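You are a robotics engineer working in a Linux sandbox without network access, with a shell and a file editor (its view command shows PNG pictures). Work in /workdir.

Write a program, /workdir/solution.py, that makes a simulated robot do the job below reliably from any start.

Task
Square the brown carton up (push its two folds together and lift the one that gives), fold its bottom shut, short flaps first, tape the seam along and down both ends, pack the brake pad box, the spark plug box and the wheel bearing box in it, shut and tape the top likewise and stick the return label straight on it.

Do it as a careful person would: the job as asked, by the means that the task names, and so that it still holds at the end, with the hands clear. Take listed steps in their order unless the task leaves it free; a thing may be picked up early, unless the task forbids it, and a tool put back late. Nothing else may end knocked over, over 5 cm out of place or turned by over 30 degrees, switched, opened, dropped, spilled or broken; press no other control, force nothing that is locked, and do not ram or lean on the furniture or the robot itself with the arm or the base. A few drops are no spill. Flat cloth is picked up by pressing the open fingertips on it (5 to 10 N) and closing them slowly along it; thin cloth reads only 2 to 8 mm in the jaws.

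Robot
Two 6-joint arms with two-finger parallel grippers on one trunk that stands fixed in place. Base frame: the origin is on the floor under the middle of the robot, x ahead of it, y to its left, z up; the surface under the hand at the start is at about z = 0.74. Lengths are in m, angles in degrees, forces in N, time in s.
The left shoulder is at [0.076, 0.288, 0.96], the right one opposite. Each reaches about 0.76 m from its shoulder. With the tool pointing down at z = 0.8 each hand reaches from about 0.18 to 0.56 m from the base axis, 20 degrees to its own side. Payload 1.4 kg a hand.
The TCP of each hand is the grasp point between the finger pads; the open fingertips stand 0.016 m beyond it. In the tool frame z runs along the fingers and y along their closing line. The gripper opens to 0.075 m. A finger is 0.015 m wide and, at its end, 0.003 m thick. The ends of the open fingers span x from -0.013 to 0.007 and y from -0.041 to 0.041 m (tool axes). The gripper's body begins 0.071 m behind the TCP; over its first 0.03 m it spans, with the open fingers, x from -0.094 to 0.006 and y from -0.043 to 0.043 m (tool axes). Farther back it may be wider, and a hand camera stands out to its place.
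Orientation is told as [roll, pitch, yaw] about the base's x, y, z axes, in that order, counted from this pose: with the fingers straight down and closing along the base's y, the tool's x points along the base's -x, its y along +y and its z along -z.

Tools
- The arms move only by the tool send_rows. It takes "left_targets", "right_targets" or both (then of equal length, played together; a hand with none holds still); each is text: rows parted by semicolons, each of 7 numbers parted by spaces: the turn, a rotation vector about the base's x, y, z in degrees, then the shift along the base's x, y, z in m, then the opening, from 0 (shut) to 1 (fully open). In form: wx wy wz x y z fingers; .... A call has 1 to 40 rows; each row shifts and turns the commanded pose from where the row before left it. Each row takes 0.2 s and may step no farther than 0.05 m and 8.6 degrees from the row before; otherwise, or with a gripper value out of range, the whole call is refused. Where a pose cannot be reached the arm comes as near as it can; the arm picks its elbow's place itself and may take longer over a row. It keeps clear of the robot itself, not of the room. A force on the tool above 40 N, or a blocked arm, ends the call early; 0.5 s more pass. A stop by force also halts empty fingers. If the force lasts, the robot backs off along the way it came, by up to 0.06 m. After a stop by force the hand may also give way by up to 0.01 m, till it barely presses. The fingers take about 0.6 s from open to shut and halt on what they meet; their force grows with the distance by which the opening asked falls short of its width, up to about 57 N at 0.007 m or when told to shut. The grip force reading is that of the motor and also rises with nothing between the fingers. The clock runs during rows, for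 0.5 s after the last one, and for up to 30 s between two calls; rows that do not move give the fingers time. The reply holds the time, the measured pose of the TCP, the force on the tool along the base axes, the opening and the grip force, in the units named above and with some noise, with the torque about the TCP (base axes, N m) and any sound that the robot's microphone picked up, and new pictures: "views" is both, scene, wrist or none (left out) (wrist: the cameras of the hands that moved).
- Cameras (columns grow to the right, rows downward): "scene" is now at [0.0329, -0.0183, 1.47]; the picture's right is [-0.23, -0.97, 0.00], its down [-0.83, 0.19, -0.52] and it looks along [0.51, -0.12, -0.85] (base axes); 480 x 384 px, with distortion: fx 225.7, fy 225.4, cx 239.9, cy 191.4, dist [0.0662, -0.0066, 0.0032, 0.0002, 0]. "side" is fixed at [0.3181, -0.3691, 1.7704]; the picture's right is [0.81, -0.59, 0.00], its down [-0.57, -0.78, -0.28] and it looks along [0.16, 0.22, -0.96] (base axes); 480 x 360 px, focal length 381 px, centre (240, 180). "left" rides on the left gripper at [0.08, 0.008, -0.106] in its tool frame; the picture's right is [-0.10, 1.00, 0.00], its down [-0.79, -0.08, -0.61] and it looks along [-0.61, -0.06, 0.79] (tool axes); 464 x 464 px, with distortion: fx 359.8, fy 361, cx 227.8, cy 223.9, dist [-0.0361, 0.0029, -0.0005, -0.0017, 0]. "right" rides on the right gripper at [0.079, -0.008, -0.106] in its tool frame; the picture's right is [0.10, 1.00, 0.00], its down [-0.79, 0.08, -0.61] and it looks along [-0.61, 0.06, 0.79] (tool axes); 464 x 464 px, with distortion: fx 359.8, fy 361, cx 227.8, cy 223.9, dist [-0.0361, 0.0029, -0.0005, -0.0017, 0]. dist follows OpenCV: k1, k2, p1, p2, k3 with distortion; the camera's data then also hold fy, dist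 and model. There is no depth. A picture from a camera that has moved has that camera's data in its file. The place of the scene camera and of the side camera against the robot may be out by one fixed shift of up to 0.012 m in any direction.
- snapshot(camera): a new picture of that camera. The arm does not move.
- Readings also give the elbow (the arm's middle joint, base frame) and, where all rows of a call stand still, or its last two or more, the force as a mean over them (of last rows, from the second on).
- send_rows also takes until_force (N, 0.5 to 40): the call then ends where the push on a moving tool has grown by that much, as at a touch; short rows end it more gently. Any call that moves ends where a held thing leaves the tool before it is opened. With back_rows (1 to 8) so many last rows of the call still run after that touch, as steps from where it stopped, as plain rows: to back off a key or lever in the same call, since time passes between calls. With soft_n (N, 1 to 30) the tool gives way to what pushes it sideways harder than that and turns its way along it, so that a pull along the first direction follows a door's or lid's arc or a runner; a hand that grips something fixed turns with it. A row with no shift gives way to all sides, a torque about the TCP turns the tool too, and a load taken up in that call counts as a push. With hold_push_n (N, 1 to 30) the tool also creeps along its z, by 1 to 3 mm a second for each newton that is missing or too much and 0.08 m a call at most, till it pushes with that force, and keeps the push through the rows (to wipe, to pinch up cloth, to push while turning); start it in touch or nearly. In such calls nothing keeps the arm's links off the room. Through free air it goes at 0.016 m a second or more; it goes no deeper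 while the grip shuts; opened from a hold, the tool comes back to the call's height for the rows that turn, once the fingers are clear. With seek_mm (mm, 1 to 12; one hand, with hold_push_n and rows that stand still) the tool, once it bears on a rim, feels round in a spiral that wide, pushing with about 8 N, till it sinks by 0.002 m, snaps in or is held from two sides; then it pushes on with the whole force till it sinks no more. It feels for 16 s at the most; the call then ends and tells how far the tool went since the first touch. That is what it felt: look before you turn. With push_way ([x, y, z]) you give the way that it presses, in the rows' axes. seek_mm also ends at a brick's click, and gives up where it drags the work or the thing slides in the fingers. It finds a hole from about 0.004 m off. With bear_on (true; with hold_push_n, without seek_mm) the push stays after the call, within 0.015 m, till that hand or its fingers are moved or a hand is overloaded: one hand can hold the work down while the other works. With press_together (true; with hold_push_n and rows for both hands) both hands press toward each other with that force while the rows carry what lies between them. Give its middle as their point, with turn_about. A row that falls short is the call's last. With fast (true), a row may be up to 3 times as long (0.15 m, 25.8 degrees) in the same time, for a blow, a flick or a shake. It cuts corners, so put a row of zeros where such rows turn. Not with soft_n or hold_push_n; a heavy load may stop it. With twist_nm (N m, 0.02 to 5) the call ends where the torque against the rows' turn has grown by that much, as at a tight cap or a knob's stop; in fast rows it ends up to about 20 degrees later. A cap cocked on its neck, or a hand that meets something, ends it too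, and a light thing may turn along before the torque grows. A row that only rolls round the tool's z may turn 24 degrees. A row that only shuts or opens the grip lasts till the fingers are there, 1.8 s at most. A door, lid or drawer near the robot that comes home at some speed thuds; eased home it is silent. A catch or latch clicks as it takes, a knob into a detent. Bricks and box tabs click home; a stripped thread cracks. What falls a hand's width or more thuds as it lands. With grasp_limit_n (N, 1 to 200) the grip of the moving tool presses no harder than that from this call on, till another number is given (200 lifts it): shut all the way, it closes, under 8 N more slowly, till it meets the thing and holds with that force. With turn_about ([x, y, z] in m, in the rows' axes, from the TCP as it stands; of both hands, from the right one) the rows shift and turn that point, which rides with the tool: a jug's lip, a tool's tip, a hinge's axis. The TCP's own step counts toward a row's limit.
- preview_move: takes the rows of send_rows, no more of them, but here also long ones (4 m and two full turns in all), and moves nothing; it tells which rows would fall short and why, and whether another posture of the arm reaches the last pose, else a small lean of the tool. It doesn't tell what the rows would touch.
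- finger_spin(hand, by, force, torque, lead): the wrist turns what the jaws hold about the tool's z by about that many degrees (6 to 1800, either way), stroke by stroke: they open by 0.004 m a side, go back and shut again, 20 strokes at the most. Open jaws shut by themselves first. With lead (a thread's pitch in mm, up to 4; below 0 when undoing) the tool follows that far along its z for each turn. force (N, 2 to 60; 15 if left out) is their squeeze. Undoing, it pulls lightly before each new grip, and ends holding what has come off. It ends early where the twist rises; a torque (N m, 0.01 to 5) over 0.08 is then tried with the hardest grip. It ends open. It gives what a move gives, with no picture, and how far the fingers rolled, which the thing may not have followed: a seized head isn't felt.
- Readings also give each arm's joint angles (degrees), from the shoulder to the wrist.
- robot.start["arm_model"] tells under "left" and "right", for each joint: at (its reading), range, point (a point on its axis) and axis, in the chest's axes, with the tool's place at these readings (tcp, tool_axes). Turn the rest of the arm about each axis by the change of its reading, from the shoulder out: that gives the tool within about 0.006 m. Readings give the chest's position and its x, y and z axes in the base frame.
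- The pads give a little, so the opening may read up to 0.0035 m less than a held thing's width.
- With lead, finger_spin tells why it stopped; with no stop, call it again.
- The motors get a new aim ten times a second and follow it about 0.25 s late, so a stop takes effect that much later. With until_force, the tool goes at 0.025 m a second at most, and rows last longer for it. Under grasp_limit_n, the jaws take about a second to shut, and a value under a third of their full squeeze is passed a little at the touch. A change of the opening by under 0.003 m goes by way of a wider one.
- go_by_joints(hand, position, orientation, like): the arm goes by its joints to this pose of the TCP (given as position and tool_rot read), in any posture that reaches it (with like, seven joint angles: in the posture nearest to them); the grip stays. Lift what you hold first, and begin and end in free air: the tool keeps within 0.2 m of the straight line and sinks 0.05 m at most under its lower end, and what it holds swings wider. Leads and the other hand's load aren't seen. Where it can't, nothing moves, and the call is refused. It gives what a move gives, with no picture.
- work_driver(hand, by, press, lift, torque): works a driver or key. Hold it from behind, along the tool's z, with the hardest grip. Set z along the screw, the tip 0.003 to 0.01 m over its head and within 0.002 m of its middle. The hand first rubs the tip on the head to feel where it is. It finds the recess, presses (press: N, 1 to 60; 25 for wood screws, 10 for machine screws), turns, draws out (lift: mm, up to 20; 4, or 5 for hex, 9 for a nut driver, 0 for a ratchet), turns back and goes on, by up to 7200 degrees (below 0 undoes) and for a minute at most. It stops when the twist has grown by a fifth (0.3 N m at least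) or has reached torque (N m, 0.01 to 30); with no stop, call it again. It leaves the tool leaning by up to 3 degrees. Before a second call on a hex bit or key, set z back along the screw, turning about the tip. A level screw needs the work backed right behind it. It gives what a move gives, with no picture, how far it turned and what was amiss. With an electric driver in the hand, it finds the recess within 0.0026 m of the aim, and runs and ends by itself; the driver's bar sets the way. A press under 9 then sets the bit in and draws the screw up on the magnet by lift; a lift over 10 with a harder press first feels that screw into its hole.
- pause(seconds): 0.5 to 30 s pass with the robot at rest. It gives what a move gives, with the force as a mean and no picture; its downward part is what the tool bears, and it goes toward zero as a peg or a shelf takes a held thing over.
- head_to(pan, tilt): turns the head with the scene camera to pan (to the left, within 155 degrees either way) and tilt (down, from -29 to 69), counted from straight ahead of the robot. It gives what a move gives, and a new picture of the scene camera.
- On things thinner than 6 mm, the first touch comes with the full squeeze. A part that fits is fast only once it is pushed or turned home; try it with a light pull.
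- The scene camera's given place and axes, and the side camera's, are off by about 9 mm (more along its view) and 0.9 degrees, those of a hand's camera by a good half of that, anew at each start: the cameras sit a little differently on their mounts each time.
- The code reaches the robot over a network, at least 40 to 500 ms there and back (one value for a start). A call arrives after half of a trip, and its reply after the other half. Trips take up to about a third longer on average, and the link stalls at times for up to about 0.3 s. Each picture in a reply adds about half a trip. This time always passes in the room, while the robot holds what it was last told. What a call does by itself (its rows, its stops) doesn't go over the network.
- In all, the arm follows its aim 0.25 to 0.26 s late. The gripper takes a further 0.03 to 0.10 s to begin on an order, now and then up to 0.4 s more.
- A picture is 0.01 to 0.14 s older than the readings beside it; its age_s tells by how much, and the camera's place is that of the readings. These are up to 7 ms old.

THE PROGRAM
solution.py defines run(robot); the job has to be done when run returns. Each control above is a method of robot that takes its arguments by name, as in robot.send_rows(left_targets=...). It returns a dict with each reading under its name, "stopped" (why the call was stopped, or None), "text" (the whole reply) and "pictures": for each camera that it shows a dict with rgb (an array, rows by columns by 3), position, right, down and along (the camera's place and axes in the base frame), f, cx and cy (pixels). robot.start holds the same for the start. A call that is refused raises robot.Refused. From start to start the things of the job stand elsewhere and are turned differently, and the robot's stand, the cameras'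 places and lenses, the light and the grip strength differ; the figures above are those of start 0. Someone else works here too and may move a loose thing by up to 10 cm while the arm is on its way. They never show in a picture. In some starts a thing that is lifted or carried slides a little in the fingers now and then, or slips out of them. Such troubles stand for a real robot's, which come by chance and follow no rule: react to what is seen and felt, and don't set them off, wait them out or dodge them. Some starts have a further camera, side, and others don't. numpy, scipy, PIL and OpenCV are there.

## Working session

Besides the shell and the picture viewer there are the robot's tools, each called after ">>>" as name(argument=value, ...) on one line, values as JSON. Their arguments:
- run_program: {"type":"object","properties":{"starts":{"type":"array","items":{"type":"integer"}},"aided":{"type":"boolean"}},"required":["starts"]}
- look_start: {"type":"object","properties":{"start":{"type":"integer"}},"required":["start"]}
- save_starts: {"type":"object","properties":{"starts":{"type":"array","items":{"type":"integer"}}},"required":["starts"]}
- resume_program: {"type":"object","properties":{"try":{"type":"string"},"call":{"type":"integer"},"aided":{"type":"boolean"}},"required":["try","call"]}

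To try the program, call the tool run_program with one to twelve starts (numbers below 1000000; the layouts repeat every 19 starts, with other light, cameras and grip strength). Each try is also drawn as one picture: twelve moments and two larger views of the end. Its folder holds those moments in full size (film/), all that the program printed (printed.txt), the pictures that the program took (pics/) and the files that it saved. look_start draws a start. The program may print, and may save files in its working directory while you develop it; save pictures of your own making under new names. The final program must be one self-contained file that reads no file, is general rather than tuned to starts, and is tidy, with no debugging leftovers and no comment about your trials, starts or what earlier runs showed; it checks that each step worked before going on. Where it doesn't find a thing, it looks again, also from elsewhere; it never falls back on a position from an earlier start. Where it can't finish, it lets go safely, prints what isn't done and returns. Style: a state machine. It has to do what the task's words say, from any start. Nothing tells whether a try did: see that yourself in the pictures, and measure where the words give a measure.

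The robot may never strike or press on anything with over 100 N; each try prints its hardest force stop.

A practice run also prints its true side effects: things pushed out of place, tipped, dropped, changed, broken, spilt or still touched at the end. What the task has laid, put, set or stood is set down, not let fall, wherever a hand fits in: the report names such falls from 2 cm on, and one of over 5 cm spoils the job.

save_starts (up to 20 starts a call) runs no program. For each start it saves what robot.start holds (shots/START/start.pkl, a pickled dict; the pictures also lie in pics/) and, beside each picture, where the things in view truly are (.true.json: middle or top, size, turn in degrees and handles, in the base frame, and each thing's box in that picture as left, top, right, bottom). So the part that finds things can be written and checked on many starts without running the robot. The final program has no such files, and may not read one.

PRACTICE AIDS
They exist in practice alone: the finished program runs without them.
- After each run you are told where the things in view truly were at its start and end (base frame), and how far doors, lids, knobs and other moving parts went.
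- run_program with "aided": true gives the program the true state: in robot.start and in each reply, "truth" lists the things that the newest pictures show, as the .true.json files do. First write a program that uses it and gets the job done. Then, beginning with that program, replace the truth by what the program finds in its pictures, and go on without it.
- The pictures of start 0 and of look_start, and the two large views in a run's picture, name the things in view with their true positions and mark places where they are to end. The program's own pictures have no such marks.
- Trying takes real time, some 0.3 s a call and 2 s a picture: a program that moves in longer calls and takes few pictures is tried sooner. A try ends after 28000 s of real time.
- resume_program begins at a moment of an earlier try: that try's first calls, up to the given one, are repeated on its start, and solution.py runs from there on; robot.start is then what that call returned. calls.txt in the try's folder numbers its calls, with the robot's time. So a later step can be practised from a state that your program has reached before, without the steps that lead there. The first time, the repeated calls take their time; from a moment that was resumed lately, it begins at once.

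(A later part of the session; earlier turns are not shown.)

```bash
cd /workdir && cat src/e_job.py | tail -c +29001 | head -c 29500
```

```text
s in ((10, 21, 32), range(43, 100, 11), range(109, 181, 11)):
            body.follow(side_by_side([folding(a, np.interp(a, [0, 30, 150], [2, 4.5, 6])) for a in angles]), step=0.012, swing=4, rest=1)
            if body.lags(folding(angles[-1]), 0.022):
                body.follow(folding(0, gap=0.025), step=0.015)
                raise Trouble('a short flap does not go in')
        body.follow(side_by_side([folding(a, back=True) for a in (165, 145, 120, 95, 70, 50)] + [folding(50, gap=0.03, back=True)]), step=0.015)
        carton.flaps[:2] = [0.59 * (a - 12) for a in last]
        flaps = self.see_carton().flaps
        return 'fold_long' if flaps[0] > 75 and flaps[1] > 42 else 'fold_short'

    def fold_long(self):
        """Fold the near flap with the left hand, then the far one with the right.

        Meanwhile the other hand keeps a flap down with one finger and backs the wall with the other.
        """
        if not self.is_at('long flaps', 0.03, 8):
            return self.shift_carton('long flaps', 'fold_long')
        body, carton = self.body, self.carton
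        along, across = carton.axes.T[:2]
        job = {'left': (2, turn(-25 * along) @ carton.end_on(0, 30), -0.012, 1), 'right': (3, leaning(heading(along) + 10, 48, -20), -0.04, 0)}

        def on_flap(h, angle, force=0 * Z, gap=0.0):
            i, R, station, opening = job[h]
            finger = carton.touching(i, angle, R, 0.066, station) + gap * carton.flap_axes(i, angle)[1]
            return (*body.arms[h].pushing(behind(finger - 0.0375 * opening * R[:, 1], R), R, [(finger, force)]), opening)

        def straddling(height, force=0 * Z, gap=0.0, back=0.0):
            tip = carton.at(-0.085 - back, 0.03 - (WIDTH + CARD) / 2 - gap, HEIGHT / 2 - 0.004 + height)
            return (*body.bearing('right', tip, carton.end_on(1, 57), force), 0.8)

        def fold(h, brace, skew):
            angles, force, goal = np.arange(-20, 111, 2.0), 7.0, 0
            arc = np.array([on_flap(h, a)[0] for a in angles])
            for _ in range(14):
                k = np.argmin(np.linalg.norm(arc - body.pose(h)[0], axis=1))
                slid = max((arc[k] - body.pose(h)[0]) @ carton.flap_axes(job[h][0], angles[k])[0] - 0.005, 0)
                reached = angles[k] - 1000 * slid
                if reached > 84:
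                    return
                if slid > 0.03:
                    break
                force = np.clip(force + 0.12 * (goal - reached), 2, 14)
                goal = min(92, max(goal, reached + 18))
                radial, normal = carton.flap_axes(job[h][0], goal - 8)
                push = -force * normal + (250 * slid - 2) * radial
                push += skew * (push @ across) * along
                body.follow({h: on_flap(h, goal, push), OTHER[h]: brace(-push * (1, 1, 0))}, step=0.015)
            raise Trouble('a long flap does not go down')

        self.approach({'right': straddling(0.04, gap=0.026, back=0.07), 'left': on_flap('left', carton.flaps[2], gap=0.025)})
        body.track([{'right': straddling(0.04, gap=0.026, back=back)} for back in (0.055, 0.03)], step=0.015)
        body.follow({'right': [straddling(0.025, -2 * Z, 0.02, 0.005), straddling(0, -5 * Z, 0.012), straddling(0, -5 * Z)],
                     'left': on_flap('left', carton.flaps[2])}, step=0.012)
        fold('left', lambda force: straddling(0, force - 5 * Z), 0.4)
        body.follow({'left': on_flap('left', 90, -11 * Z - 3 * across), 'right': straddling(0, gap=0.02)}, step=0.015)
        body.follow({'right': straddling(0.04, gap=0.026, back=0.075)}, step=0.02)
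        carton.flaps[:3] = 92, 92, 90
        body.bring({'right': on_flap('right', carton.flaps[3], gap=0.025)}, self.everything())
        body.follow({'right': on_flap('right', carton.flaps[3])}, step=0.012)
        fold('right', lambda force: on_flap('left', 90, force - 12 * Z), 0)
        body.follow({h: [on_flap(h, a) for a in (90, 70, 46)] + [on_flap(h, 46, gap=0.025)] for h in HANDS}, step=0.015)
        carton.flaps[2:] = 48, 48
        self.see_carton()
        return 'take_gun'

    # ------------------------------------------------------------ states: taping

    def gun_holding(self, gun, force=0 * Z):
        """The command under which the gun in the right hand is at this pose and its roller exerts that force."""
        return self.body.upheld('right', compose(gun, self.grasp), [(gun[0] + gun[1] @ ROLLER, force)])

    def grasp_worth(self, guns, grasp):
        """For each list of gun poses, how well the right hand can have this grasp at all of them."""
        p, R = stacked([[compose((gun[0] + height * Z, gun[1]), grasp) for gun in way for height in (0, 0.06)] for way in guns])
        return self.body.worth('right', p, R, [self.obstacles(without=['gun']) + [self.bulk()]] * p.shape[1], 0.75, margin=0.01)

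    def pick_gun(self, grasp):
        body = self.body
        p, R = compose(self.gun, grasp)
        self.hover('right', [(p + 0.08 * Z + offset * R[:, 0], R) for offset in (0.02, 0)], 0.75)
        self.gun = self.eyes.gun_close_by(self.eyes.look('right'), self.gun)
        self.gun_home = self.gun_home or self.gun
        body.descend('right', compose(self.gun, grasp))
        body.grip('right', 0, grasp_limit_n=200, rest=1)
        if not 0.012 < body.width('right') < 0.035:
            raise Trouble('the hand missed the handle of the tape gun')
        self.grasp, self.gun_place, self.gun = grasp, self.gun, None
        body.hold('right', grasp, GUN_SPHERES, GUN_WEIGHT)
        body.follow({'right': [self.gun_holding((self.gun_place[0] + height * Z, self.gun_place[1])) for height in (0.0, 0.04)]}, step=0.015)

    def check_grasp(self):
        self.grasp = self.eyes.gun_in_hand(self.eyes.look('right'), self.grasp)
        self.body.hold('right', self.grasp, GUN_SPHERES, GUN_WEIGHT)

    def put_gun(self, gun):
        body = self.body
        body.travel('right', compose((gun[0] + 0.04 * Z, gun[1]), self.grasp), self.everything())
        with suppress(Unseen):
            self.check_grasp()
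        body.follow({'right': [self.gun_holding((gun[0] + 0.01 * Z, gun[1])), compose((gun[0] - 0.004 * Z, gun[1]), self.grasp)]}, step=0.01)
        body.grip('right', 0.75)
        body.forget_load('right')
        self.grasp, self.gun = None, gun
        body.shift({'right': 0.07 * Z}, step=0.02)

    def see_gun(self):
        self.overview('gun')
        return self.gun

    def move_gun(self, goal):
        grasps = [gun_grasp(pitch, backward) for backward in (False, True) for pitch in (20, 30, 10, 40)]
        self.pick_gun(max(grasps, key=lambda grasp: min(self.grasp_worth([[self.gun, goal]], grasp)[0], 0.8)))
        self.put_gun(goal)

    def gun_rest(self):
        """A place beside the work, and near its own, where the gun lies so that the hand can take it both ways round."""
        home, bulk = self.gun_home or self.gun, self.bulk()
        blocks = [self.things['stand'], self.work_area(0.47), bulk._replace(half=bulk.half + 0.03 * np.abs(bulk.axes[2]))]
        guns = [(vec(x, y, home[0][2]), yawed(toward)) for toward in range(35, 80, 8) for x in np.arange(0.33, 0.6, 0.03) for y in np.arange(-0.75, -0.45, 0.025)]
        worth = np.minimum(*(self.grasp_worth([[gun] for gun in guns], gun_grasp(20, backward)) for backward in (True, False)))
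        for k, gun in enumerate(guns):
            spots = np.vstack([outline(block)[::2] for block in gun_blocks(gun)])
            room = min(self.eyes.within_table(gun[0])[0] - 0.06, *(distance_to(spots, block).min() for block in blocks))
            worth[k] = min(worth[k], room / 0.025) - 1.5 * np.linalg.norm(gun[0] - home[0])
        print('   rest', guns[np.argmax(worth)][0].round(2), heading(guns[np.argmax(worth)][1][:, 0]), worth.max().round(2))  # DEV
        return guns[np.argmax(worth)]

    def take_gun(self):
        """Taping needs the hand's camera on the side of the gun's head; the wrist reaches that only once the gun is turned."""
        if min(self.carton.flaps[2:]) < 35:
            return 'fold_long'
        if not self.is_at('taping', 0.025, 5):
            return self.shift_carton('taping', 'take_gun')
        gun = self.see_gun()
        if self.grasp_worth([[gun]], gun_grasp(20, True))[0] < ENOUGH:
            self.move_gun(self.gun_rest())
            return 'take_gun'
        self.pick_gun(gun_grasp(20, True))
        return 'tape'

    def gun_at(self, station, height, lean, carton=None):
        """The gun with its roller over that station of the seam, at a height above the flaps."""
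        carton = carton or self.carton
        return gun_rolling(carton.at(station, 0, TOP + height), carton.axes[:, 0], lean)

    def roll(self, station, height, lean, force=0 * Z, times=1):
        """Move the roller toward a place, learning what the arm lags behind. Returns its station and height."""
        body, arm, gun = self.body, self.body.arms['right'], self.gun_at(station, height, lean)
        for _ in range(times):
            body.follow({'right': arm.chain(arm.angles(*self.gun_holding(gun, force))[0] + self.lag)[:2]}, step=0.012, swing=4)
            held = compose(body.pose('right'), invert(self.grasp))
            roller = held[0] + held[1] @ ROLLER
            miss = gun[0] + gun[1] @ ROLLER - roller
            give = unit(force) * (miss @ unit(force)) if force.any() else 0
            error = arm.angles(*compose((gun[0] - give, gun[1]), self.grasp))[0] - arm.angles(*body.pose('right'))[0]
            self.lag = self.lag + 0.6 * error * min(1, 0.012 / np.linalg.norm(miss - give + 1e-9))
            if np.linalg.norm(miss - give) < 0.005:
                break
        return (self.carton.axes.T @ (roller - self.carton.at(0, 0, TOP)))[[0, 2]]

    def roll_on_wall(self, station, heights, lean):
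        """Roll over an end wall, and once more and harder unless the tape is heard to come off the roll. Returns the push."""
        inward, rips = -np.sign(station) * self.carton.axes[:, 0], self.body.sounds['rip']
        for push in (6.5 * inward, 9 * inward):
            for share, height in [(0.3, heights[0]), (0.65, heights[0])] + [(1, height) for height in heights]:
                if abs(self.roll(station, height, lean, share * push)[0]) < abs(station) - 0.022:
                    raise Trouble('the carton gives way to the roller')
            if self.body.sounds['rip'] > rips:
                return push
            self.roll(1.08 * station, heights[0], lean, times=4)
        raise Trouble('no tape comes off the roll')

    def tape(self):
        """Roll up the right end wall and along half the seam, while the left hand holds both long flaps down."""
        body, carton = self.body, self.carton

        def on_seam(height, force, opening=0.5, back=0.0):
            return (*body.bearing('left', carton.at(0.08 + back, 0, TOP + height), carton.end_on(0, 43), -force * Z), opening)

        self.approach({'right': compose(self.gun_at(-0.175, -0.045, -20), self.grasp), 'left': on_seam(0.08, 0, 1)})
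        raised = min(carton.flaps[2:]) < 75
        body.follow({'left': [on_seam(0.045, 4 * raised, 1), on_seam(0.02, 9 * raised, 1), on_seam(0.005, 13 * raised, 0.8), on_seam(0, 15)]}, step=0.012)
        self.lag = np.zeros(6)
        self.check_grasp()
        self.roll(-0.165, -0.045, -20, times=5)
        self.roll(-0.15, -0.045, -20, times=2)
        push = self.roll_on_wall(-0.136, (-0.045, -0.036, -0.027, -0.018), -20)
        self.roll(-0.138, -0.01, -18, 0.3 * push)
        for way in ((-0.142, 0.008, -10), (-0.137, 0.018, 0), (-0.127, 0.022, 8), (-0.112, 0.02, 15)):
            self.roll(*way)
        self.check_grasp()
        for station in np.arange(-0.105, -0.02, 0.018):
            self.roll(station, ROLLER_RADIUS, 16, -7 * Z)
        carton.flaps = [90] * 4
        body.follow({'left': on_seam(0.03, 0, back=0.04)}, step=0.02)
        return 'tape_end'

    def pin(self, carton, grasp):
        """How the left hand best pins the carton down beside the seam while the gun passes: worth, fingertips and tool axes."""
        body, arm = self.body, self.body.arms['left']
        R = np.tile(leanings(range(20, 71, 10), range(-150, -59, 15), (0, 45, -45, 90, -90)), (3, 1, 1))
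        tips = np.repeat([carton.at(station, -0.06, TOP) for station in (0.02, 0.055, 0.082)], len(R) // 3, 0)
        p = behind(tips, R)
        q, share = arm.yielding(p, R, [(tips, -PINNING * Z)])
        worth = 2 * body.worth('left', p[:, None], R[:, None], [self.obstacles() + [carton.trunk()]], 0, margin=0.01)
        worth = np.min([worth, share, arm.room(p, R) / 11, arm.room(*arm.chain(q)[:2]) / 8], axis=0)
        for way in ((0.03, 0.01, 32), (0.1, 0.01, 48), (0.148, 0, 60), (0.136, -0.052, 60)):
            other = compose(self.gun_at(*way, carton), grasp)
            gaps = [body.gaps('left', angles, [], 0, other)[0] for angles in (arm.angles(p, R)[0], q)]
            worth = np.min([worth, gaps[0][:, 14:].min(1) / 0.015, gaps[0][:, 38:].min(1) / 0.045, gaps[1][:, 38:].min(1) / 0.045], axis=0)
        k = np.argmax(worth - 0.5 * np.abs((tips - carton.centre) @ carton.axes[:, 0] - 0.06))
        print('   pin', worth[k].round(2), share[k].round(2), (carton.axes.T @ (tips[k] - carton.centre)).round(2), Rotation.from_matrix(R[k] @ DOWN).as_euler('ZYZ', degrees=True).round())  # DEV
        return worth[k], tips[k], R[k]

    def tape_end(self):
        """Roll on along the seam and down the left end wall, and tip the gun there till it cuts the tape."""
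        body = self.body
        _, tip, R = self.pin(self.carton, self.grasp)
        body.bring({'left': (behind(tip + 0.03 * Z, R), R, 0)}, self.everything())
        body.track([{'left': (behind(tip + 0.015 * Z, R), R)}] * 2, step=0.015)
        body.follow({'left': [body.bearing('left', tip, R, -force * Z) for force in (6, 14, PINNING)]}, step=0.015)
        self.check_grasp()
        for station, lean in ((-0.012, 22), (0.01, 28), (0.035, 32), (0.06, 36), (0.08, 42), (0.095, 46), (0.106, 50)):
            rise = self.roll(station, ROLLER_RADIUS, lean, -7 * Z)[1] - ROLLER_RADIUS
        for station, height, lean in ((0.12, 0.014, 53), (0.135, 0.014, 57), (0.147, 0.004, 60)):
            self.roll(station, rise + height, lean)
        self.check_grasp()
        self.roll(0.147, rise - 0.018, 60, times=6)
        push = self.roll_on_wall(0.136, rise - vec(0.018, 0.027, 0.036, 0.045, 0.052), 60)
        snaps = body.sounds['snap']
        for lean, share in ((52, 1), (43, 0.8), (34, 0.6)):
            self.roll(0.136, rise - 0.052, lean, share * push)
            if body.sounds['snap'] > snaps:
                break
        for way in ((0.15, -0.052, lean - 3), (0.165, -0.05, min(lean - 5, 35)), (0.185, -0.04, 27)):
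            self.roll(*way)
        body.follow({'left': (behind(tip + 0.05 * Z, R), R)}, step=0.02)
        body.bring({'left': PARKED['left']}, self.everything())
        self.put_gun(self.gun_place)
        return 'check_tape'

    def check_tape(self):
        """The tape has to lie on both long flaps and on both end walls."""
        carton, top = self.see_carton(), HEIGHT / 2 + CARD
        shares = [self.eyes.taped(self.eyes.look(), carton, carton.seam())]
        for h in HANDS:
            wall = np.array([carton.at(SIDE[h] * (LENGTH / 2 + CARD), y, top - z) for z in (0.012, 0.018, 0.024, 0.03) for y in (-0.008, 0, 0.008)])
            shares.append(self.eyes.taped(self.look_at(h, wall.mean(0), -SIDE[h] * carton.axes[:, 0] - 0.5 * Z, 0.22), carton, wall))
        print('   tape', np.round(shares, 2))  # DEV
        if min(shares) < 0.7:
            raise Trouble('the tape does not lie all along the seam and down both ends')
        return 'turn_over' if self.face == 'bottom' else 'take_label'

    # ------------------------------------------------------------ states: turning over and packing

    def turn_over(self):
        """Tip the carton away from the robot twice, so that it stands on its taped bottom."""
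        carton = self.carton
        if self.face == 'bottom':
            if not self.is_at('turning', 0.04, 10):
                return self.shift_carton('turning', 'turn_over')
            carton = self.carton = Carton(carton.centre, carton.axes @ turn(180 * X), legs=False)
            self.face = 'top'
        if carton.axes[2, 2] > 0.5:
            return 'pack'
        if carton.axes[2, 2] < -0.5:
            self.carry(carton.settled(*self.places['turning'][:2], yawed(90) @ turn(-90 * X)))
        else:
            self.carry_by_flap(self.place('packing'))
        self.see_carton()
        return 'turn_over'

    def reach_for(self, name, grasps, more=(), shift=0):
        """The best of these grasps of a box: its worth, the tool's pose in the box's axes, and the box with those axes."""
        box, blocks = self.things[name], self.everything([name])
        ways = [(box_grasp(turned, *grasp), turned) for grasp in grasps for turned in turnings(box)]
        p, R = stacked([[compose((box.centre + shift + height * Z, box.axes), grasp) for height in (0, 0.07)] for grasp, box in ways])
        worth = self.body.worth('left', p, R, [[*blocks, *more]] * 2, 1.0, margin=0.008)
        return worth.max(), *ways[np.argmax(worth > worth.max() - 0.1)]

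    def free_box(self, name):
        """Take a box to where it is out of the way and easy to take again. One that cannot be grasped is first drawn free."""
        box, (worth, *way) = self.things[name], self.reach_for(name, BOX_GRASPS)
        if worth < ENOUGH:
            self.loosen('left', [box], box.centre + box.half[2] * Z, lambda shift: self.reach_for(name, BOX_GRASPS, shift=shift)[0])
        else:
            self.pick_box(name, *way)
            self.set_aside(*self.held)
        self.overview(name)

    def pick_box(self, name, grasp, box):
        """Take a box with the left hand, looking again from close by."""
        body = self.body
        p, R = compose(box, grasp)
        self.hover('left', [(p + 0.08 * Z + offset * R[:, 0], R) for offset in (0.035, 0.018, 0)], 1)
        box = self.eyes.box_close_by(self.eyes.look('left'), name, box)
        p, R = compose(box, grasp)
        body.descend('left', (p, R))
        body.grip('left', 0, grasp_limit_n=35, rest=1)
        if abs(body.width('left') - 2 * box.half[1]) > 0.008:
            raise Trouble('the hand missed the %s box' % name)
        del self.things[name]
        self.held = name, grasp, box
        body.hold('left', grasp, block_spheres(box.half), BOX_WEIGHT)
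        body.track([{'left': (p + height * Z, R)} for height in (0.02, 0.045)], step=0.015)

    def set_aside(self, name, grasp, box):
        """Set the held box down on a free spot to the left of the work."""
        self.body.forget_load('left')
        spots = np.array([vec(x, y, box.centre[2]) for x in np.arange(0.24, 0.62, 0.02) for y in np.arange(0.08, 0.48, 0.02)])
        places = [Block(spot, yawed(degrees) @ box.axes, box.half) for spot in spots[self.eyes.within_table(spots) > 0.04] for degrees in range(-90, 91, 30)]
        blocks, outlines = self.everything() + [self.work_area(left=0.02)], np.array([outline(place)[::2] for place in places])
        room = np.min([distance_to(outlines, block).min(1) for block in blocks], axis=0)
        room = np.minimum(room, [self.eyes.within_table(points[::9]).min() + 0.045 for points in outlines])
        places, room = zip(*sorted(zip(places, room), key=lambda option: -option[1])[:600])

        def worth_of(grasp, half_turn):
            p, R = stacked([[compose((place.centre, place.axes @ yawed(half_turn)), grasp)] for place in places])
            return self.body.worth('left', p, R, [blocks], 1.0, margin=0.008), p, R

        worth, p, R = worth_of(grasp, 0)
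        again = np.maximum(*(worth_of(box_grasp(box, *PACKING_GRASP), half_turn)[0] for half_turn in (0, 180)))
        worth = np.min([worth, again, np.array(room) / 0.07, 0 * worth + 0.9], axis=0)
        k = np.argmax(worth - 0.7 * np.linalg.norm(p[:, 0] - box.centre, axis=1) - 0.03 * np.abs(R[:, 0] - box.axes @ grasp[1]).sum((1, 2)))
        print('   aside', name, places[k].centre.round(3), worth[k].round(2))  # DEV
        self.body.hold('left', grasp, block_spheres(box.half), BOX_WEIGHT)
        self.lower_box([(p[k, 0] + height * Z, R[k, 0]) for height in (0.06, 0.035, 0.015, -0.002)], 2 * box.half[1])
        self.things[name] = standing(box.half, places[k])

    def lower_box(self, way, width):
        """Lower the held box along a way, let go of it at the end, and draw the hand back the same way."""
        body = self.body
        body.travel('left', way[0], self.everything())
        body.track([{'left': pose} for pose in way[:1] + way[:-1] + [(way[-1][0] + 0.006 * Z, way[-1][1])]], step=0.02)
        body.follow({'left': way[-1]}, step=0.006, rest=1)
        body.grip('left', (width + 0.009) / 0.075)
        body.forget_load('left')
        self.held = None
        body.follow({'left': way[-2::-1]}, step=0.02)

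    def pack(self):
        """Set the next box down toward the right end, where it leaves the left short flap room to swing in."""
        names = [name for name in BERTHS if name in self.things]
        if not names:
            return 'fold_short'
        if not self.is_at('packing', 0.03, 15):
            return self.shift_carton('packing', 'pack')
        body, carton, name = self.body, self.carton, names[0]
        worth, grasp, box = self.reach_for(name, [PACKING_GRASP])
        if worth < ENOUGH - 0.02 * self.visits['pack']:
            self.free_box(name)
            return 'pack'
        lane, floor, tilt = BERTHS[name]
        axes, opening = carton.axes @ turn(tilt * X), (2 * box.half[1] + 0.008) / 0.075
        berths = [compose((carton.at(station, lane, 0.008 - HEIGHT / 2 + floor + np.abs(axes[2]) @ box.half), axes), grasp) for station in (-0.025, -0.035, -0.045, -0.055)]
        worth = body.worth('left', *stacked([[pose] for pose in berths]), [self.everything()], opening, margin=0.008)
        print('   pack', name, np.round(worth, 2))  # DEV
        self.pick_box(name, grasp, box)
        self.lower_box(body.climb('left', berths[np.argmax(worth)], self.everything(), TABLE + 0.235, opening)[::-1], 2 * box.half[1])
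        self.see_carton()
        return 'pack'

    # ------------------------------------------------------------ states: the label

    def laying(self, station, height, pinch):
        """The left hand's pose when it holds the label over the carton, the label pointing to the right end."""
        R = label_pinch(self.carton.axes @ yawed(180), 30, *pinch[1:])
        return behind(self.carton.at(station, LABEL_LANE, HEIGHT / 2 + CARD + height), R), R

    def pinching(self, label, pinch, back=0.0, height=0.0):
        R = label_pinch(label.axes, *pinch)
        return behind(label.centre + label.axes @ vec(0.017 - LABEL[0] - back, 0, height - 0.002), R), R

    def best_pinch(self, label, blocks):
        """The worth of the best way to pinch the label and lay it on the carton, and its dip, skew and flip."""
        pinches = [(dip, skew, flip) for dip in (30, 35, 40, 45) for skew in (0, -10, 10, -20, 20, -30, 30, -40, 40) for flip in (1, -1)]
        ways = [[self.pinching(label, pinch, back) for back in (0, 0.05)] + [self.laying(station, 0.02, pinch) for station in (0.04, 0.1)] for pinch in pinches]
        worth = self.body.worth('left', *stacked(ways), [blocks] * 2 + [self.everything()] * 2, 0.35, margin=0.008)
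        return max((min(value, 0.7) - (pinch[0] - 30 + abs(pinch[1])) / 200, pinch) for value, pinch in zip(worth, pinches))

    def take_label(self):
        """Pinch the end of the label that juts out, and peel it off the feeder."""
        body, feeder, others = self.body, self.things['feeder'], self.obstacles(['label'])
        x, y, toward = self.places['taping']
        beside = self.carton.settled(x, y, yawed(toward)).blocks()
        cramped = self.best_pinch(label_on(feeder), others + beside)[0] < self.best_pinch(label_on(feeder), others)[0] - 0.11
        self.places.setdefault('labelling', (x, y - 0.07 * cramped, toward))
        if not self.is_at('labelling', 0.04, 20):
            return self.shift_carton('labelling', 'take_label')
        label = self.eyes.label_close_by(self.look_at('left', label_on(feeder).centre, 0.4 * feeder.axes[:, 0] - Z, 0.22), feeder)
        worth, self.pinch = self.best_pinch(label, self.everything(['label']))
        self.pinch = globals().get('PINCH', self.pinch)  # DEV
        print('   label', self.pinch, round(worth, 2), cramped, label.centre - label_on(feeder).centre)  # DEV
        self.approach({'left': (*self.pinching(label, self.pinch, 0.055), 0.35)}, [feeder._replace(half=0.85 * FEEDER)])
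        lag = body.track([{'left': self.pinching(label, self.pinch, back)} for back in (0.045, 0.04, 0.03, 0.015, 0, 0)], step=0.015)
        body.grip('left', 0, grasp_limit_n=200, rest=2)
        peeling = ((0.005, 0.005), (0.012, 0.015), (0.025, 0.03), (0.04, 0.05), (0.06, 0.08), (0.07, 0.11))
        body.track([{'left': self.pinching(label, self.pinch, *way)} for way in peeling], loads=lag, step=0.01)
        if body.width('left') < 0.00015:
            raise Trouble('the hand missed the label')
        body.load['left'] = np.array([(0, 0, 0.05, 0.04), (0, 0, 0.1, 0.04)])
        return 'stick_label'

    def stick_label(self):
        """Lay the label beside the seam from its free end on, press that end, let go of the other, and dab it all down."""
        body, carton, top = self.body, self.carton, HEIGHT / 2 + CARD
        R = self.best_axes('right', leanings((30, 40, 20), heading(carton.axes[:, 0]) + vec(0, -20, -40, 20), (0, 90, -90)),
                           [carton.at(station, LABEL_LANE, top + 0.005) for station in (-0.045, 0.045)], self.obstacles(), 0.5)

        def laying(station, height):
            return {'left': self.laying(station, height, self.pinch)}

        def dabbing(station, height, force=0.0):
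            return (*body.bearing('right', carton.at(station, LABEL_LANE, top + height), R, -force * Z), 0.5)

        self.approach({**laying(0.012, 0.12), 'right': dabbing(-0.11, 0.08)})
        body.forget_load('left')
        lowering = ((0.012, 0.1), (0.012, 0.085), (0.012, 0.07), (0.015, 0.06), (0.024, 0.045), (0.031, 0.03), (0.036, 0.015), (0.038, 0.006))
        lag = body.track([laying(*way) for way in lowering], step=0.01)
        for station in (-0.045, -0.02):
            body.follow({'right': [dabbing(station, 0.025), dabbing(station, 0, 8)]}, step=0.01, rest=1)
        body.grip('left', 0.15, rest=1)
        body.track([laying(*way) for way in ((0.05, 0.008), (0.065, 0.01), (0.08, 0.015), (0.11, 0.03), (0.14, 0.06))], loads=lag, step=0.01)
        body.bring({'left': PARKED['left']}, self.everything())
        for last, station in ((-0.02, 0.005), (0.005, 0.028), (0.028, 0.047)):
            body.follow({'right': [dabbing(last, 0.02), dabbing(station, 0.02), dabbing(station, 0, 8)]}, step=0.01, rest=1)
        body.follow({'right': dabbing(0.047, 0.05)}, step=0.02)
        return 'check_label'

    def check_label(self):
        carton = self.see_carton()
        label = self.eyes.label_on_carton(self.eyes.look(), carton, LABEL_LANE)
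        print('The label lies %.0f degrees off the seam.' % wrap(heading(label.axes[:, 0]) - heading(carton.axes[:, 0]), 180))
        return 'return_gun'

    def return_gun(self):
        gun, home = self.see_gun(), self.gun_home
        if np.linalg.norm(gun[0] + gun[1] @ GUN_MIDDLE - home[0] - home[1] @ GUN_MIDDLE) < 0.025 and np.linalg.norm(turn_of(gun[1] @ home[1].T)) < 15:
            return 'done'
        self.move_gun(home)
        return 'return_gun'

    # ------------------------------------------------------------ the machine

    def step(self, state):
        """Run one state. A trouble leads to recovery, and a state that keeps failing leads to giving up."""
        self.visits[state] += 1
        if self.visits[state] > MOST_VISITS or self.failures[state] > MOST_FAILURES:
            return 'give_up'
        try:
            return getattr(self, state)()
        except Trouble as trouble:
            print('Trouble in %s: %s.' % (state, trouble))
            self.failures[state] += 1
            if state != 'recover':
                self.interrupted = state
            return 'recover'

    def withdraw(self):
        """Get the hands out of what they were doing, and set down what they still hold."""
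        body = self.body
        if self.grasp and body.width('right') < 0.01:
            self.grasp, self.gun = None, self.gun_place
            body.forget_load('right')
        if self.held and body.width('left') < 0.02:
            self.things[self.held[0]], self.held = self.held[2], None
            body.forget_load('left')
        body.follow({h: body.pose(h) for h in HANDS}, step=0.015)
        for h, holding in zip(HANDS, (self.held, self.grasp)):
            if not holding and body.opening[h] < 0.1 and body.width(h) > 0.0002:
                body.grip(h, 0.8, grasp_limit_n=200)
            body.back_out(h, self.everything())
        if self.grasp:
            self.put_gun(self.gun_place)
        if self.held:
            self.set_aside(*self.held)
        self.park()

    def recover(self):
        self.withdraw()
        if self.interrupted not in ('survey', 'stand_up', 'check_standing'):
            self.see_carton() if self.carton else self.see_blank()
        return RETRIES.get(se
```

>>> run_program(starts=[40,48,49,51,52,53,55,42,54,43,46,47], aided=true)

```text
start 40: the program ran to its end; ended at 1438 s after 653 calls; force stops 0; side effects: rt label is still touched; picture: runs/102_start40/film.png
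truly, at the start (base frame, m): brown carton middle [0.428, -0.23, 0.742], turned -92.0 degrees; brake pad box middle [0.274, 0.161, 0.757], turned -53.0 degrees; brown carton inside top [0.383, -0.228, 0.828], turned -92.0 degrees; spark plug box middle [0.357, -0.002, 0.753], turned -14.0 degrees; wheel bearing box middle [0.382, 0.144, 0.752], turned -52.0 degrees; return label middle [0.487, 0.093, 0.815], turned -87.0 degrees; brown carton left bottom flap middle [0.339, -0.192, 0.749], turned to 0.0 degrees (shut 90.0, open 0.0); brown carton front bottom flap middle [0.334, -0.227, 0.742], turned to 0.0 degrees (shut 90.0, open 0.0); brown carton left wall middle [0.429, -0.195, 0.749], turned to 2.0 degrees (shut 90.0, open 0.0); brown carton back bottom flap middle [0.329, -0.397, 0.752], turned to 0.0 degrees (shut 90.0, open 0.0); brown carton left top flap middle [0.519, -0.197, 0.749], turned to 0.0 degrees (shut 90.0, open 0.0); brown carton front top flap middle [0.522, -0.232, 0.742], turned to 0.0 degrees (shut 90.0, open 0.0); brown carton back wall middle [0.423, -0.399, 0.752], turned to 178.0 degrees (shut 90.0, open 0.0); brown carton back top flap middle [0.517, -0.402, 0.752], turned to 0.0 degrees (shut 90.0, open 0.0); label feeder middle [0.513, 0.095, 0.777], turned -87.0 degrees
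truly, at the end (base frame, m): brake pad box middle [0.417, -0.257, 0.764], turned -51.0 degrees; brown carton inside top [0.409, -0.195, 0.748], turned -52.0 degrees; spark plug box middle [0.488, -0.212, 0.76], turned -51.0 degrees; wheel bearing box middle [0.44, -0.252, 0.793], turned -52.0 degrees; return label middle [0.213, 0.537, 0.964], turned 149.0 degrees; red tape gun middle [0.384, -0.676, 0.769], turned 36.0 degrees; brown carton back wall middle [0.345, -0.254, 0.792], turned to 92.3 degrees (shut 90.0, open 0.0); brown carton back top flap middle [0.379, -0.227, 0.843], turned to 90.1 degrees (shut 90.0, open 0.0)
truly, parts that move: brown carton left bottom flap turns from 90 (shut) to 0 (open) degrees: 0 at the start, 0 to 172 on the way, 89.8 at the end; brown carton front bottom flap turns from 90 (shut) to 0 (open) degrees: 0 at the start, -1.5 to 90.5 on the way, 90 at the end; brown carton left wall turns from 90 (shut) to 0 (open) degrees: 2 at the start, 2 to 135 on the way, 87.7 at the end; brown carton back bottom flap turns from 90 (shut) to 0 (open) degrees: 0 at the start, -13.5 to 90.4 on the way, 90 at the end; brown carton left top flap turns from 90 (shut) to 0 (open) degrees: 0 at the start, 0 to 172 on the way, 93.7 at the end; brown carton front top flap turns from 90 (shut) to 0 (open) degrees: 0 at the start, -20.7 to 90.3 on the way, 90.3 at the end; brown carton back wall turns from 90 (shut) to 0 (open) degrees: 178 at the start, 45 to 178 on the way, 92.3 at the end; brown carton back top flap turns from 90 (shut) to 0 (open) degrees: 0 at the start, -0.4 to 90.6 on the way, 90.1 at the end
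Trouble in fold_long: a long flap does not go down ['step:2250', 'fold_long:1853', 'fold:1847'].
Trouble in take_label: the hand missed the label ['run:2359', 'step:2250', 'take_label:2199'].
Trouble in take_label: the label is not where it was ['take_label:2189', 'label_close_by:1220', 'close_by:1209
Trouble in recover: the label feeder is not seen ['seek:1399', 'feeder:1162', 'best_match:1001'].
Trouble in recover: the label feeder is not seen ['seek:1399', 'feeder:1162', 'best_match:1001'].
Trouble in recover: the label feeder is not seen ['seek:1399', 'feeder:1162', 'best_match:1001'].

start 48: the program ran to its end; ended at 1428 s after 671 calls; force stops 0; side effects: none; picture: runs/102_start48/film.png
truly, at the start (base frame, m): brake pad box middle [0.341, -0.048, 0.757], turned -113.0 degrees; brown carton inside top [0.477, -0.204, 0.828], turned -111.0 degrees; spark plug box middle [0.401, 0.084, 0.753], turned -110.0 degrees; wheel bearing box middle [0.496, 0.216, 0.752], turned 98.0 degrees; return label middle [0.646, 0.079, 0.815], turned -70.0 degrees; brown carton front bottom flap middle [0.431, -0.186, 0.742], turned to 0.0 degrees (shut 90.0, open 0.0); brown carton back bottom flap middle [0.371, -0.345, 0.752], turned to 0.0 degrees (shut 90.0, open 0.0); brown carton left bottom flap middle [0.447, -0.155, 0.749], turned to 0.0 degrees (shut 90.0, open 0.0); brown carton back wall middle [0.458, -0.378, 0.752], turned to 178.0 degrees (shut 90.0, open 0.0); brown carton left wall middle [0.531, -0.187, 0.749], turned to 2.0 degrees (shut 90.0, open 0.0); brown carton front top flap middle [0.607, -0.253, 0.742], turned to 0.0 degrees (shut 90.0, open 0.0); brown carton left top flap middle [0.615, -0.219, 0.749], turned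 to 0.0 degrees (shut 90.0, open 0.0); brown carton back top flap middle [0.546, -0.412, 0.752], turned to 0.0 degrees (shut 90.0, open 0.0)
truly, at the end (base frame, m): brake pad box middle [0.418, -0.248, 0.764], turned -50.0 degrees; brown carton inside top [0.406, -0.193, 0.748], turned -51.0 degrees; spark plug box middle [0.483, -0.208, 0.76], turned -51.0 degrees; wheel bearing box middle [0.434, -0.25, 0.793], turned 129.0 degrees; return label middle [0.452, -0.169, 0.845], turned -140.0 degrees; brown carton back wall middle [0.342, -0.253, 0.792], turned to 92.3 degrees (shut 90.0, open 0.0); brown carton back top flap middle [0.376, -0.226, 0.843], turned to 89.9 degrees (shut 90.0, open 0.0)
truly, parts that move: brown carton front bottom flap turns from 90 (shut) to 0 (open) degrees: 0 at the start, -1.5 to 90.5 on the way, 90 at the end; brown carton back bottom flap turns from 90 (shut) to 0 (open) degrees: 0 at the start, -13.2 to 90.3 on the way, 90 at the end; brown carton left bottom flap turns from 90 (shut) to 0 (open) degrees: 0 at the start, 0 to 172 on the way, 89.7 at the end; brown carton back wall turns from 90 (shut) to 0 (open) degrees: 178 at the start, 45 to 178 on the way, 92.3 at the end; brown carton left wall turns from 90 (shut) to 0 (open) degrees: 2 at the start, 2 to 135 on the way, 87.7 at the end; brown carton front top flap turns from 90 (shut) to 0 (open) degrees: 0 at the start, -22 to 90.3 on the way, 90.2 at the end; brown carton left top flap turns from 90 (shut) to 0 (open) degrees: 0 at the start, 0 to 172 on the way, 93.4 at the end; brown carton back top flap turns from 90 (shut) to 0 (open) degrees: 0 at the start, -0.4 to 90.6 on the way, 89.9 at the end
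Trouble in pack: the brake box is not where it was ['pick_box:2095', 'box_close_by:1213', 'close_by:1209'].
Trouble in tape: the tape gun has moved in the hand ['tape:1983', 'check_grasp:1891', 'gun_in_hand:1236'].
The label lies 1 degrees off the seam.

start 49: the program ran to its end; ended at 814 s after 461 calls; force stops 0; side effects: rt gun is still touched; picture: runs/102_start49/film.png
truly, at the start (base frame, m): brake pad box middle [0.197, 0.098, 0.757], turned -158.0 degrees; brown carton inside top [0.328, -0.117, 0.828], turned -89.0 degrees; spark plug box middle [0.346, 0.095, 0.753], turned -60.0 degrees; wheel bearing box middle [0.341, 0.212, 0.752], turned 74.0 degrees; return label middle [0.494, 0.134, 0.815], turned -94.0 degrees; brown carton back wall middle [0.375, -0.287, 0.752], turned to 178.0 degrees (shut 90.0, open 0.0); brown carton left wall middle [0.372, -0.082, 0.749], turned to 2.0 degrees (shut 90.0, open 0.0); brown carton front top flap middle [0.466, -0.115, 0.742], turned to 0.0 degrees (shut 90.0, open 0.0); brown carton back top flap middle [0.469, -0.285, 0.752], turned to 0.0 degrees (shut 90.0, open 0.0); brown carton front bottom flap middle [0.278, -0.118, 0.742], turned to 0.0 degrees (shut 90.0, open 0.0); brown carton back bottom flap middle [0.282, -0.288, 0.752], turned to 0.0 degrees (shut 90.0, open 0.0); brown carton left top flap middle [0.461, -0.08, 0.749], turned to 0.0 degrees (shut 90.0, open 0.0); brown carton left bottom flap middle [0.282, -0.083, 0.749], turned to 0.0 degrees (shut 90.0, open 0.0); leaflet middle [0.645, -0.281, 0.873], turned -88.0 degrees; red tape gun middle [0.338, -0.494, 0.769], turned 15.0 degrees; label feeder middle [0.52, 0.132, 0.777], turned -94.0 degrees
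truly, at the end (base frame, m): brown carton middle [0.304, -0.252, 0.876], turned -52.0 degrees; brake pad box middle [0.272, 0.338, 0.757], turned -102.0 degrees; brown carton inside top [0.372, -0.198, 0.921], turned -52.0 degrees; spark plug box middle [0.425, 0.314, 0.753], turned -60.0 degrees; wheel bearing box middle [0.341, 0.212, 0.752], turned 74.0 degrees; return label middle [0.494, 0.134, 0.815], turned -94.0 degrees; red tape gun middle [0.214, -0.016, 1.047], turned -50.0 degrees; brown carton back bottom flap middle [0.41, -0.176, 0.927], turned to 90.3 degrees (shut 90.0, open 0.0); brown carton left bottom flap middle [0.324, -0.14, 0.922], turned to 92.3 degrees (shut 90.0, open 0.0); brown carton back wall middle [0.444, -0.149, 0.876], turned to 92.1 degrees (shut 90.0, open 0.0); brown carton front bottom flap middle [0.338, -0.225, 0.927], turned to 90.3 degrees (shut 90.0, open 0.0); brown carton left wall middle [0.298, -0.105, 0.876], turned to 87.9 degrees (shut 90.0, open 0.0); brown carton back top flap middle [0.443, -0.149, 0.783], turned to 0.4 degrees (shut 90.0, open 0.0); brown carton left top flap middle [0.298, -0.105, 0.787], turned to 0.0 degrees (shut 90.0, open 0.0); brown carton front top flap middle [0.304, -0.252, 0.783], turned to 0.9 degrees (shut 90.0, open 0.0); label feeder middle [0.52, 0.132, 0.777], turned -94.0 degrees
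truly, parts that move: brown carton back wall turns from 90 (shut) to 0 (open) degrees: 178 at the start, 45 to 178 on the way, 92.1 at the end; brown carton left wall turns from 90 (shut) to 0 (open) degrees: 2 at the start, 2 to 135 on the way, 87.9 at the end; brown carton front top flap turns from 90 (shut) to 0 (open) degrees: 0 at the start, -1.3 to 8.3 on the way, 0.9 at the end; brown carton back top flap turns from 90 (shut) to 0 (open) degrees: 0 at the start, -0.9 to 2.1 on the way, 0.4 at the end; brown carton front bottom flap turns from 90 (shut) to 0 (open) degrees: 0 at the start, -1.2 to 90.5 on the way, 90.3 at the end; brown carton back bottom flap turns from 90 (shut) to 0 (open) degrees: 0 at the start, -11.8 to 90.4 on the way, 90.3 at the end; brown carton left top flap turns from 90 (shut) to 0 (open) degrees: 0 at the start, 0 to 0 on the way, 0 at the end; brown carton left bottom flap turns from 90 (shut) to 0 (open) degrees: 0 at the start, 0 to 172 on the way, 92.3 at the end
Trouble in clear: a move was cut short: stopped in row 8 (left hand): the held thing left the tool; the comman
Trouble in check_tape: the tape does not lie all along the seam and down both ends ['run:2359', 'step:2250', '
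Trouble in check_tape: the tape does not lie all along the seam and down both ends ['run:2359', 'step:2250', '
Trouble in tape_end: a move was cut short: out of reach ['roll:1949', 'follow:2424', 'follow:314'].
Trouble in recover: a move was cut short: out of reach ['back_out:452', 'follow:2424', 'follow:314'].
Trouble in recover: a move was cut short: out of reach ['back_out:452', 'follow:2424', 'follow:314'].

start 51: the program ran to its end; ended at 1461 s after 730 calls; force stops 0; side effects: none; picture: runs/102_start51/film.png
truly, at the start (base frame, m): brown carton middle [0.474, -0.173, 0.742], turned -99.0 degrees; brake pad box middle [0.399, 0.035, 0.757], turned -98.0 degrees; brown carton inside top [0.429, -0.166, 0.828], turned -99.0 degrees; spark plug box middle [0.55, 0.027, 0.753], turned 85.0 degrees; wheel bearing box middle [0.519, 0.185, 0.752], turned 89.0 degrees; return label middle [0.656, 0.124, 0.815], turned -106.0 degrees; brown carton left bottom flap middle [0.39, -0.125, 0.749], turned to 0.0 degrees (shut 90.0, open 0.0); brown carton front bottom flap middle [0.381, -0.159, 0.742], turned to 0.0 degrees (shut 90.0, open 0.0); brown carton back bottom flap middle [0.355, -0.327, 0.752], turned to 0.0 degrees (shut 90.0, open 0.0); brown carton left wall middle [0.479, -0.138, 0.749], turned to 2.0 degrees (shut 90.0, open 0.0); brown carton back wall middle [0.448, -0.341, 0.752], turned to 178.0 degrees (shut 90.0, open 0.0); brown carton left top flap middle [0.568, -0.152, 0.749], turned to 0.0 degrees (shut 90.0, open 0.0); brown carton front top flap middle [0.566, -0.187, 0.742], turned to 0.0 degrees (shut 90.0, open 0.0); brown carton back top flap middle [0.54, -0.355, 0.752], turned to 0.0 degrees (shut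 90.0, open 0.0)
truly, at the end (base frame, m): brown carton middle [0.393, -0.214, 0.876], turned -44.0 degrees; brake pad box middle [0.382, 0.14, 0.757], turned -98.0 degrees; brown carton inside top [0.453, -0.151, 0.921], turned -44.0 degrees; spark plug box middle [0.601, 0.298, 0.753], turned 114.0 degrees; wheel bearing box middle [0.519, 0.185, 0.752], turned 89.0 degrees; return label middle [0.656, 0.124, 0.815], turned -106.0 degrees; red tape gun middle [0.407, -0.662, 0.769], turned 39.0 degrees
truly, parts that move: brown carton left bottom flap turns from 90 (shut) to 0 (open) degrees: 0 at the start, 0 to 172 on the way, 92.7 at the end; brown carton front bottom flap turns from 90 (shut) to 0 (open) degrees: 0 at the start, -1.3 to 90.5 on the way, 90.3 at the end; brown carton back bottom flap turns from 90 (shut) to 0 (open) degrees: 0 at the start, -13 to 90.4 on the way, 90.3 at the end; brown carton left wall turns from 90 (shut) to 0 (open) degrees: 2 at the start, 2 to 135 on the way, 88 at the end; brown carton back wall turns from 90 (shut) to 0 (open) degrees: 178 at the start, 45 to 178 on the way, 92 at the end; brown carton left top flap turns from 90 (shut) to 0 (open) degrees: 0 at the start, 0 to 0 on the way, 0 at the end; brown carton front top flap turns from 90 (shut) to 0 (open) degrees: 0 at the start, -0.7 to 9.2 on the way, 0.9 at the end; brown carton back top flap turns from 90 (shut) to 0 (open) degrees: 0 at the start, -0.2 to 2.5 on the way, 2.2 at the end
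Trouble in check_tape: the tape does not lie all along the seam and down both ends ['run:2359', 'step:2250', '
Trouble in check_tape: the tape does not lie all along the seam and down both ends ['run:2359', 'step:2250', '
Trouble in check_tape: the tape does not lie all along the seam and down both ends ['run:2359', 'step:2250', '
Trouble in check_tape: the tape does not lie all along the seam and down both ends ['run:2359', 'step:2250', '
Trouble in check_tape: the tape does not lie all along the seam and down both ends ['run:2359', 'step:2250', '

start 52: the program ran to its end; ended at 1462 s after 727 calls; force stops 0; side effects: none; picture: runs/102_start52/film.png
truly, at the start (base frame, m): brown carton middle [0.46, -0.06, 0.742], turned -90.0 degrees; brake pad box middle [0.321, 0.267, 0.757], turned -93.0 degrees; brown carton inside top [0.415, -0.06, 0.828], turned -90.0 degrees; spark plug box middle [0.365, 0.119, 0.753], turned -65.0 degrees; wheel bearing box middle [0.545, 0.323, 0.752], turned 61.0 degrees; return label middle [0.585, 0.19, 0.815], turned -90.0 degrees; brown carton left bottom flap middle [0.37, -0.025, 0.749], turned to 0.0 degrees (shut 90.0, open 0.0); brown carton front bottom flap middle [0.366, -0.06, 0.742], turned to 0.0 degrees (shut 90.0, open 0.0); brown carton left wall middle [0.46, -0.025, 0.749], turned to 2.0 degrees (shut 90.0, open 0.0); brown carton back bottom flap middle [0.366, -0.23, 0.752], turned to 0.0 degrees (shut 90.0, open 0.0); brown carton back wall middle [0.46, -0.23, 0.752], turned to 178.0 degrees (shut 90.0, open 0.0); brown carton left top flap middle [0.55, -0.025, 0.749], turned to 0.0 degrees (shut 90.0, open 0.0); brown carton front top flap middle [0.554, -0.06, 0.742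], turned to 0.0 degrees (shut 90.0, open 0.0); label feeder middle [0.611, 0.19, 0.777], turned -90.0 degrees; brown carton back top flap middle [0.554, -0.23, 0.752], turned to 0.0 degrees (shut 90.0, open 0.0)
truly, at the end (base frame, m): brown carton middle [0.477, -0.116, 0.792], turned -51.0 degrees; brake pad box middle [0.416, -0.227, 0.764], turned -47.0 degrees; brown carton inside top [0.409, -0.17, 0.748], turned -51.0 degrees; spark plug box middle [0.477, -0.184, 0.76], turned -50.0 degrees; wheel bearing box middle [0.433, -0.225, 0.793], turned 40.0 degrees; return label middle [0.448, -0.149, 0.845], turned -140.0 degrees; red tape gun middle [0.475, -0.478, 0.769], turned 10.0 degrees; brown carton back wall middle [0.346, -0.23, 0.792], turned to 92.3 degrees (shut 90.0, open 0.0); brown carton back top flap middle [0.38, -0.203, 0.843], turned to 89.9 degrees (shut 90.0, open 0.0)
truly, parts that move: brown carton left bottom flap turns from 90 (shut) to 0 (open) degrees: 0 at the start, 0 to 172 on the way, 89.7 at the end; brown carton front bottom flap turns from 90 (shut) to 0 (open) degrees: 0 at the start, -1.4 to 90.6 on the way, 90 at the end; brown carton left wall turns from 90 (shut) to 0 (open) degrees: 2 at the start, 2 to 133.6 on the way, 87.7 at the end; brown carton back bottom flap turns from 90 (shut) to 0 (open) degrees: 0 at the start, -19.7 to 90.3 on the way, 90 at the end; brown carton back wall turns from 90 (shut) to 0 (open) degrees: 178 at the start, 46.4 to 178 on the way, 92.3 at the end; brown carton left top flap turns from 90 (shut) to 0 (open) degrees: 0 at the start, 0 to 172 on the way, 92.8 at the end; brown carton front top flap turns from 90 (shut) to 0 (open) degrees: 0 at the start, -18.9 to 90.3 on the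 way, 90.2 at the end; brown carton back top flap turns from 90 (shut) to 0 (open) degrees: 0 at the start, -0.1 to 90.7 on the way, 89.9 at the end
Trouble in fold_long: a long flap does not go down ['step:2250', 'fold_long:1853', 'fold:1847'].
The label lies 0 degrees off the seam.
Trouble in return_gun: the label feeder is not seen ['seek:1399', 'feeder:1162', 'best_match:1001'].
Trouble in recover: the label feeder is not seen ['seek:1399', 'feeder:1162', 'best_match:1001'].
Trouble in recover: the label feeder is not seen ['seek:1399', 'feeder:1162', 'best_match:1001'].
Trouble in recover: the label feeder is not seen ['seek:1399', 'feeder:1162', 'best_match:1001'].
Trouble in recover: the label feeder is not seen ['seek:1399', 'feeder:1162', 'best_match:1001'].

start 53: the program ran to its end; ended at 781 s after 410 calls; force stops 0; side effects: none; picture: runs/102_start53/film.png
truly, at the start (base frame, m): brown carton middle [0.536, -0.175, 0.742], turned -102.0 degrees; brake pad box middle [0.536, 0.193, 0.757], turned 5.0 degrees; brown carton inside top [0.492, -0.166, 0.828], turned -102.0 degrees; spark plug box middle [0.423, 0.07, 0.753], turned -63.0 degrees; wheel bearing box middle [0.332, 0.056, 0.752], turned -83.0 degrees; return label middle [0.539, 0.075, 0.815], turned -103.0 degrees; brown carton front bottom flap middle [0.444, -0.157, 0.742], turned to 0.0 degrees (shut 90.0, open 0.0); brown carton left bottom flap middle [0.455, -0.123, 0.749], turned to 0.0 degrees (shut 90.0, open 0.0); brown carton back bottom flap middle [0.41, -0.323, 0.752], turned to 0.0 degrees (shut 90.0, open 0.0); brown carton left wall middle [0.543, -0.141, 0.749], turned to 2.0 degrees (shut 90.0, open 0.0); brown carton back wall middle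 [0.502, -0.342, 0.752], turned to 178.0 degrees (shut 90.0, open 0.0); label feeder middle [0.565, 0.07, 0.777], turned -103.0 degrees; brown carton left top flap middle [0.631, -0.159, 0.749], turned to 0.0 degrees (shut 90.0, open 0.0); brown carton front top flap middle [0.628, -0.194, 0.742], turned to 0.0 degrees (shut 90.0, open 0.0); brown carton back top flap middle [0.594, -0.361, 0.752], turned to 0.0 degrees (shut 90.0, open 0.0)
truly, at the end (base frame, m): brown carton middle [0.316, -0.149, 0.915], turned -89.0 degrees; brake pad box middle [0.607, 0.218, 0.757], turned -23.0 degrees; spark plug box middle [0.372, 0.202, 0.753], turned -63.0 degrees; wheel bearing box middle [0.466, 0.304, 0.752], turned -83.0 degrees; return label middle [0.539, 0.075, 0.815], turned -103.0 degrees; brown carton right top flap middle [0.229, -0.275, 0.829], turned to 0.0 degrees (shut 90.0, open 0.0); red tape gun middle [0.437, -0.656, 0.769], turned 35.0 degrees; brown carton front top flap middle [0.222, -0.15, 0.915], turned to 0.4 degrees (shut 90.0, open 0.0)
truly, parts that move: brown carton front bottom flap turns from 90 (shut) to 0 (open) degrees: 0 at the start, -1.5 to 90.5 on the way, 90.2 at the end; brown carton left bottom flap turns from 90 (shut) to 0 (open) degrees: 0 at the start, 0 to 172 on the way, 89.9 at the end; brown carton back bottom flap turns from 90 (shut) to 0 (open) degrees: 0 at the start, -21 to 90.3 on the way, 90.2 at the end; brown carton left wall turns from 90 (shut) to 0 (open) degrees: 2 at the start, 2 to 135 on the way, 87.8 at the end; brown carton back wall turns from 90 (shut) to 0 (open) degrees: 178 at the start, 45 to 178 on the way, 92.2 at the end; brown carton left top flap turns from 90 (shut) to 0 (open) degrees: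 0 at the start, 0 to 1.1 on the way, 0.6 at the end; brown carton front top flap turns from 90 (shut) to 0 (open) degrees: 0 at the start, -0.5 to 8.4 on the way, 0.4 at the end; brown carton back top flap turns from 90 (shut) to 0 (open) degrees: 0 at the start, -0.4 to 2 on the way, 1.1 at the end
Trouble in turn_over: a move was cut short: out of reach ['travel:429', 'follow:2424', 'follow:314'].
Trouble in turn_over: a move was cut short: out of reach ['travel:429', 'follow:2424', 'follow:314'].
Trouble in turn_over: a move was cut short: out of reach ['travel:429', 'follow:2424', 'follow:314'].
Trouble in turn_over: a move was cut short: out of reach ['travel:429', 'follow:2424', 'follow:314'].
Trouble in turn_over: a move was cut short: out of reach ['travel:429', 'follow:2424', 'follow:314'].

start 55: the program ran to its end; ended at 1506 s after 752 calls; force stops 0; side effects: rt carton front top is still touched; picture: runs/102_start55/film.png
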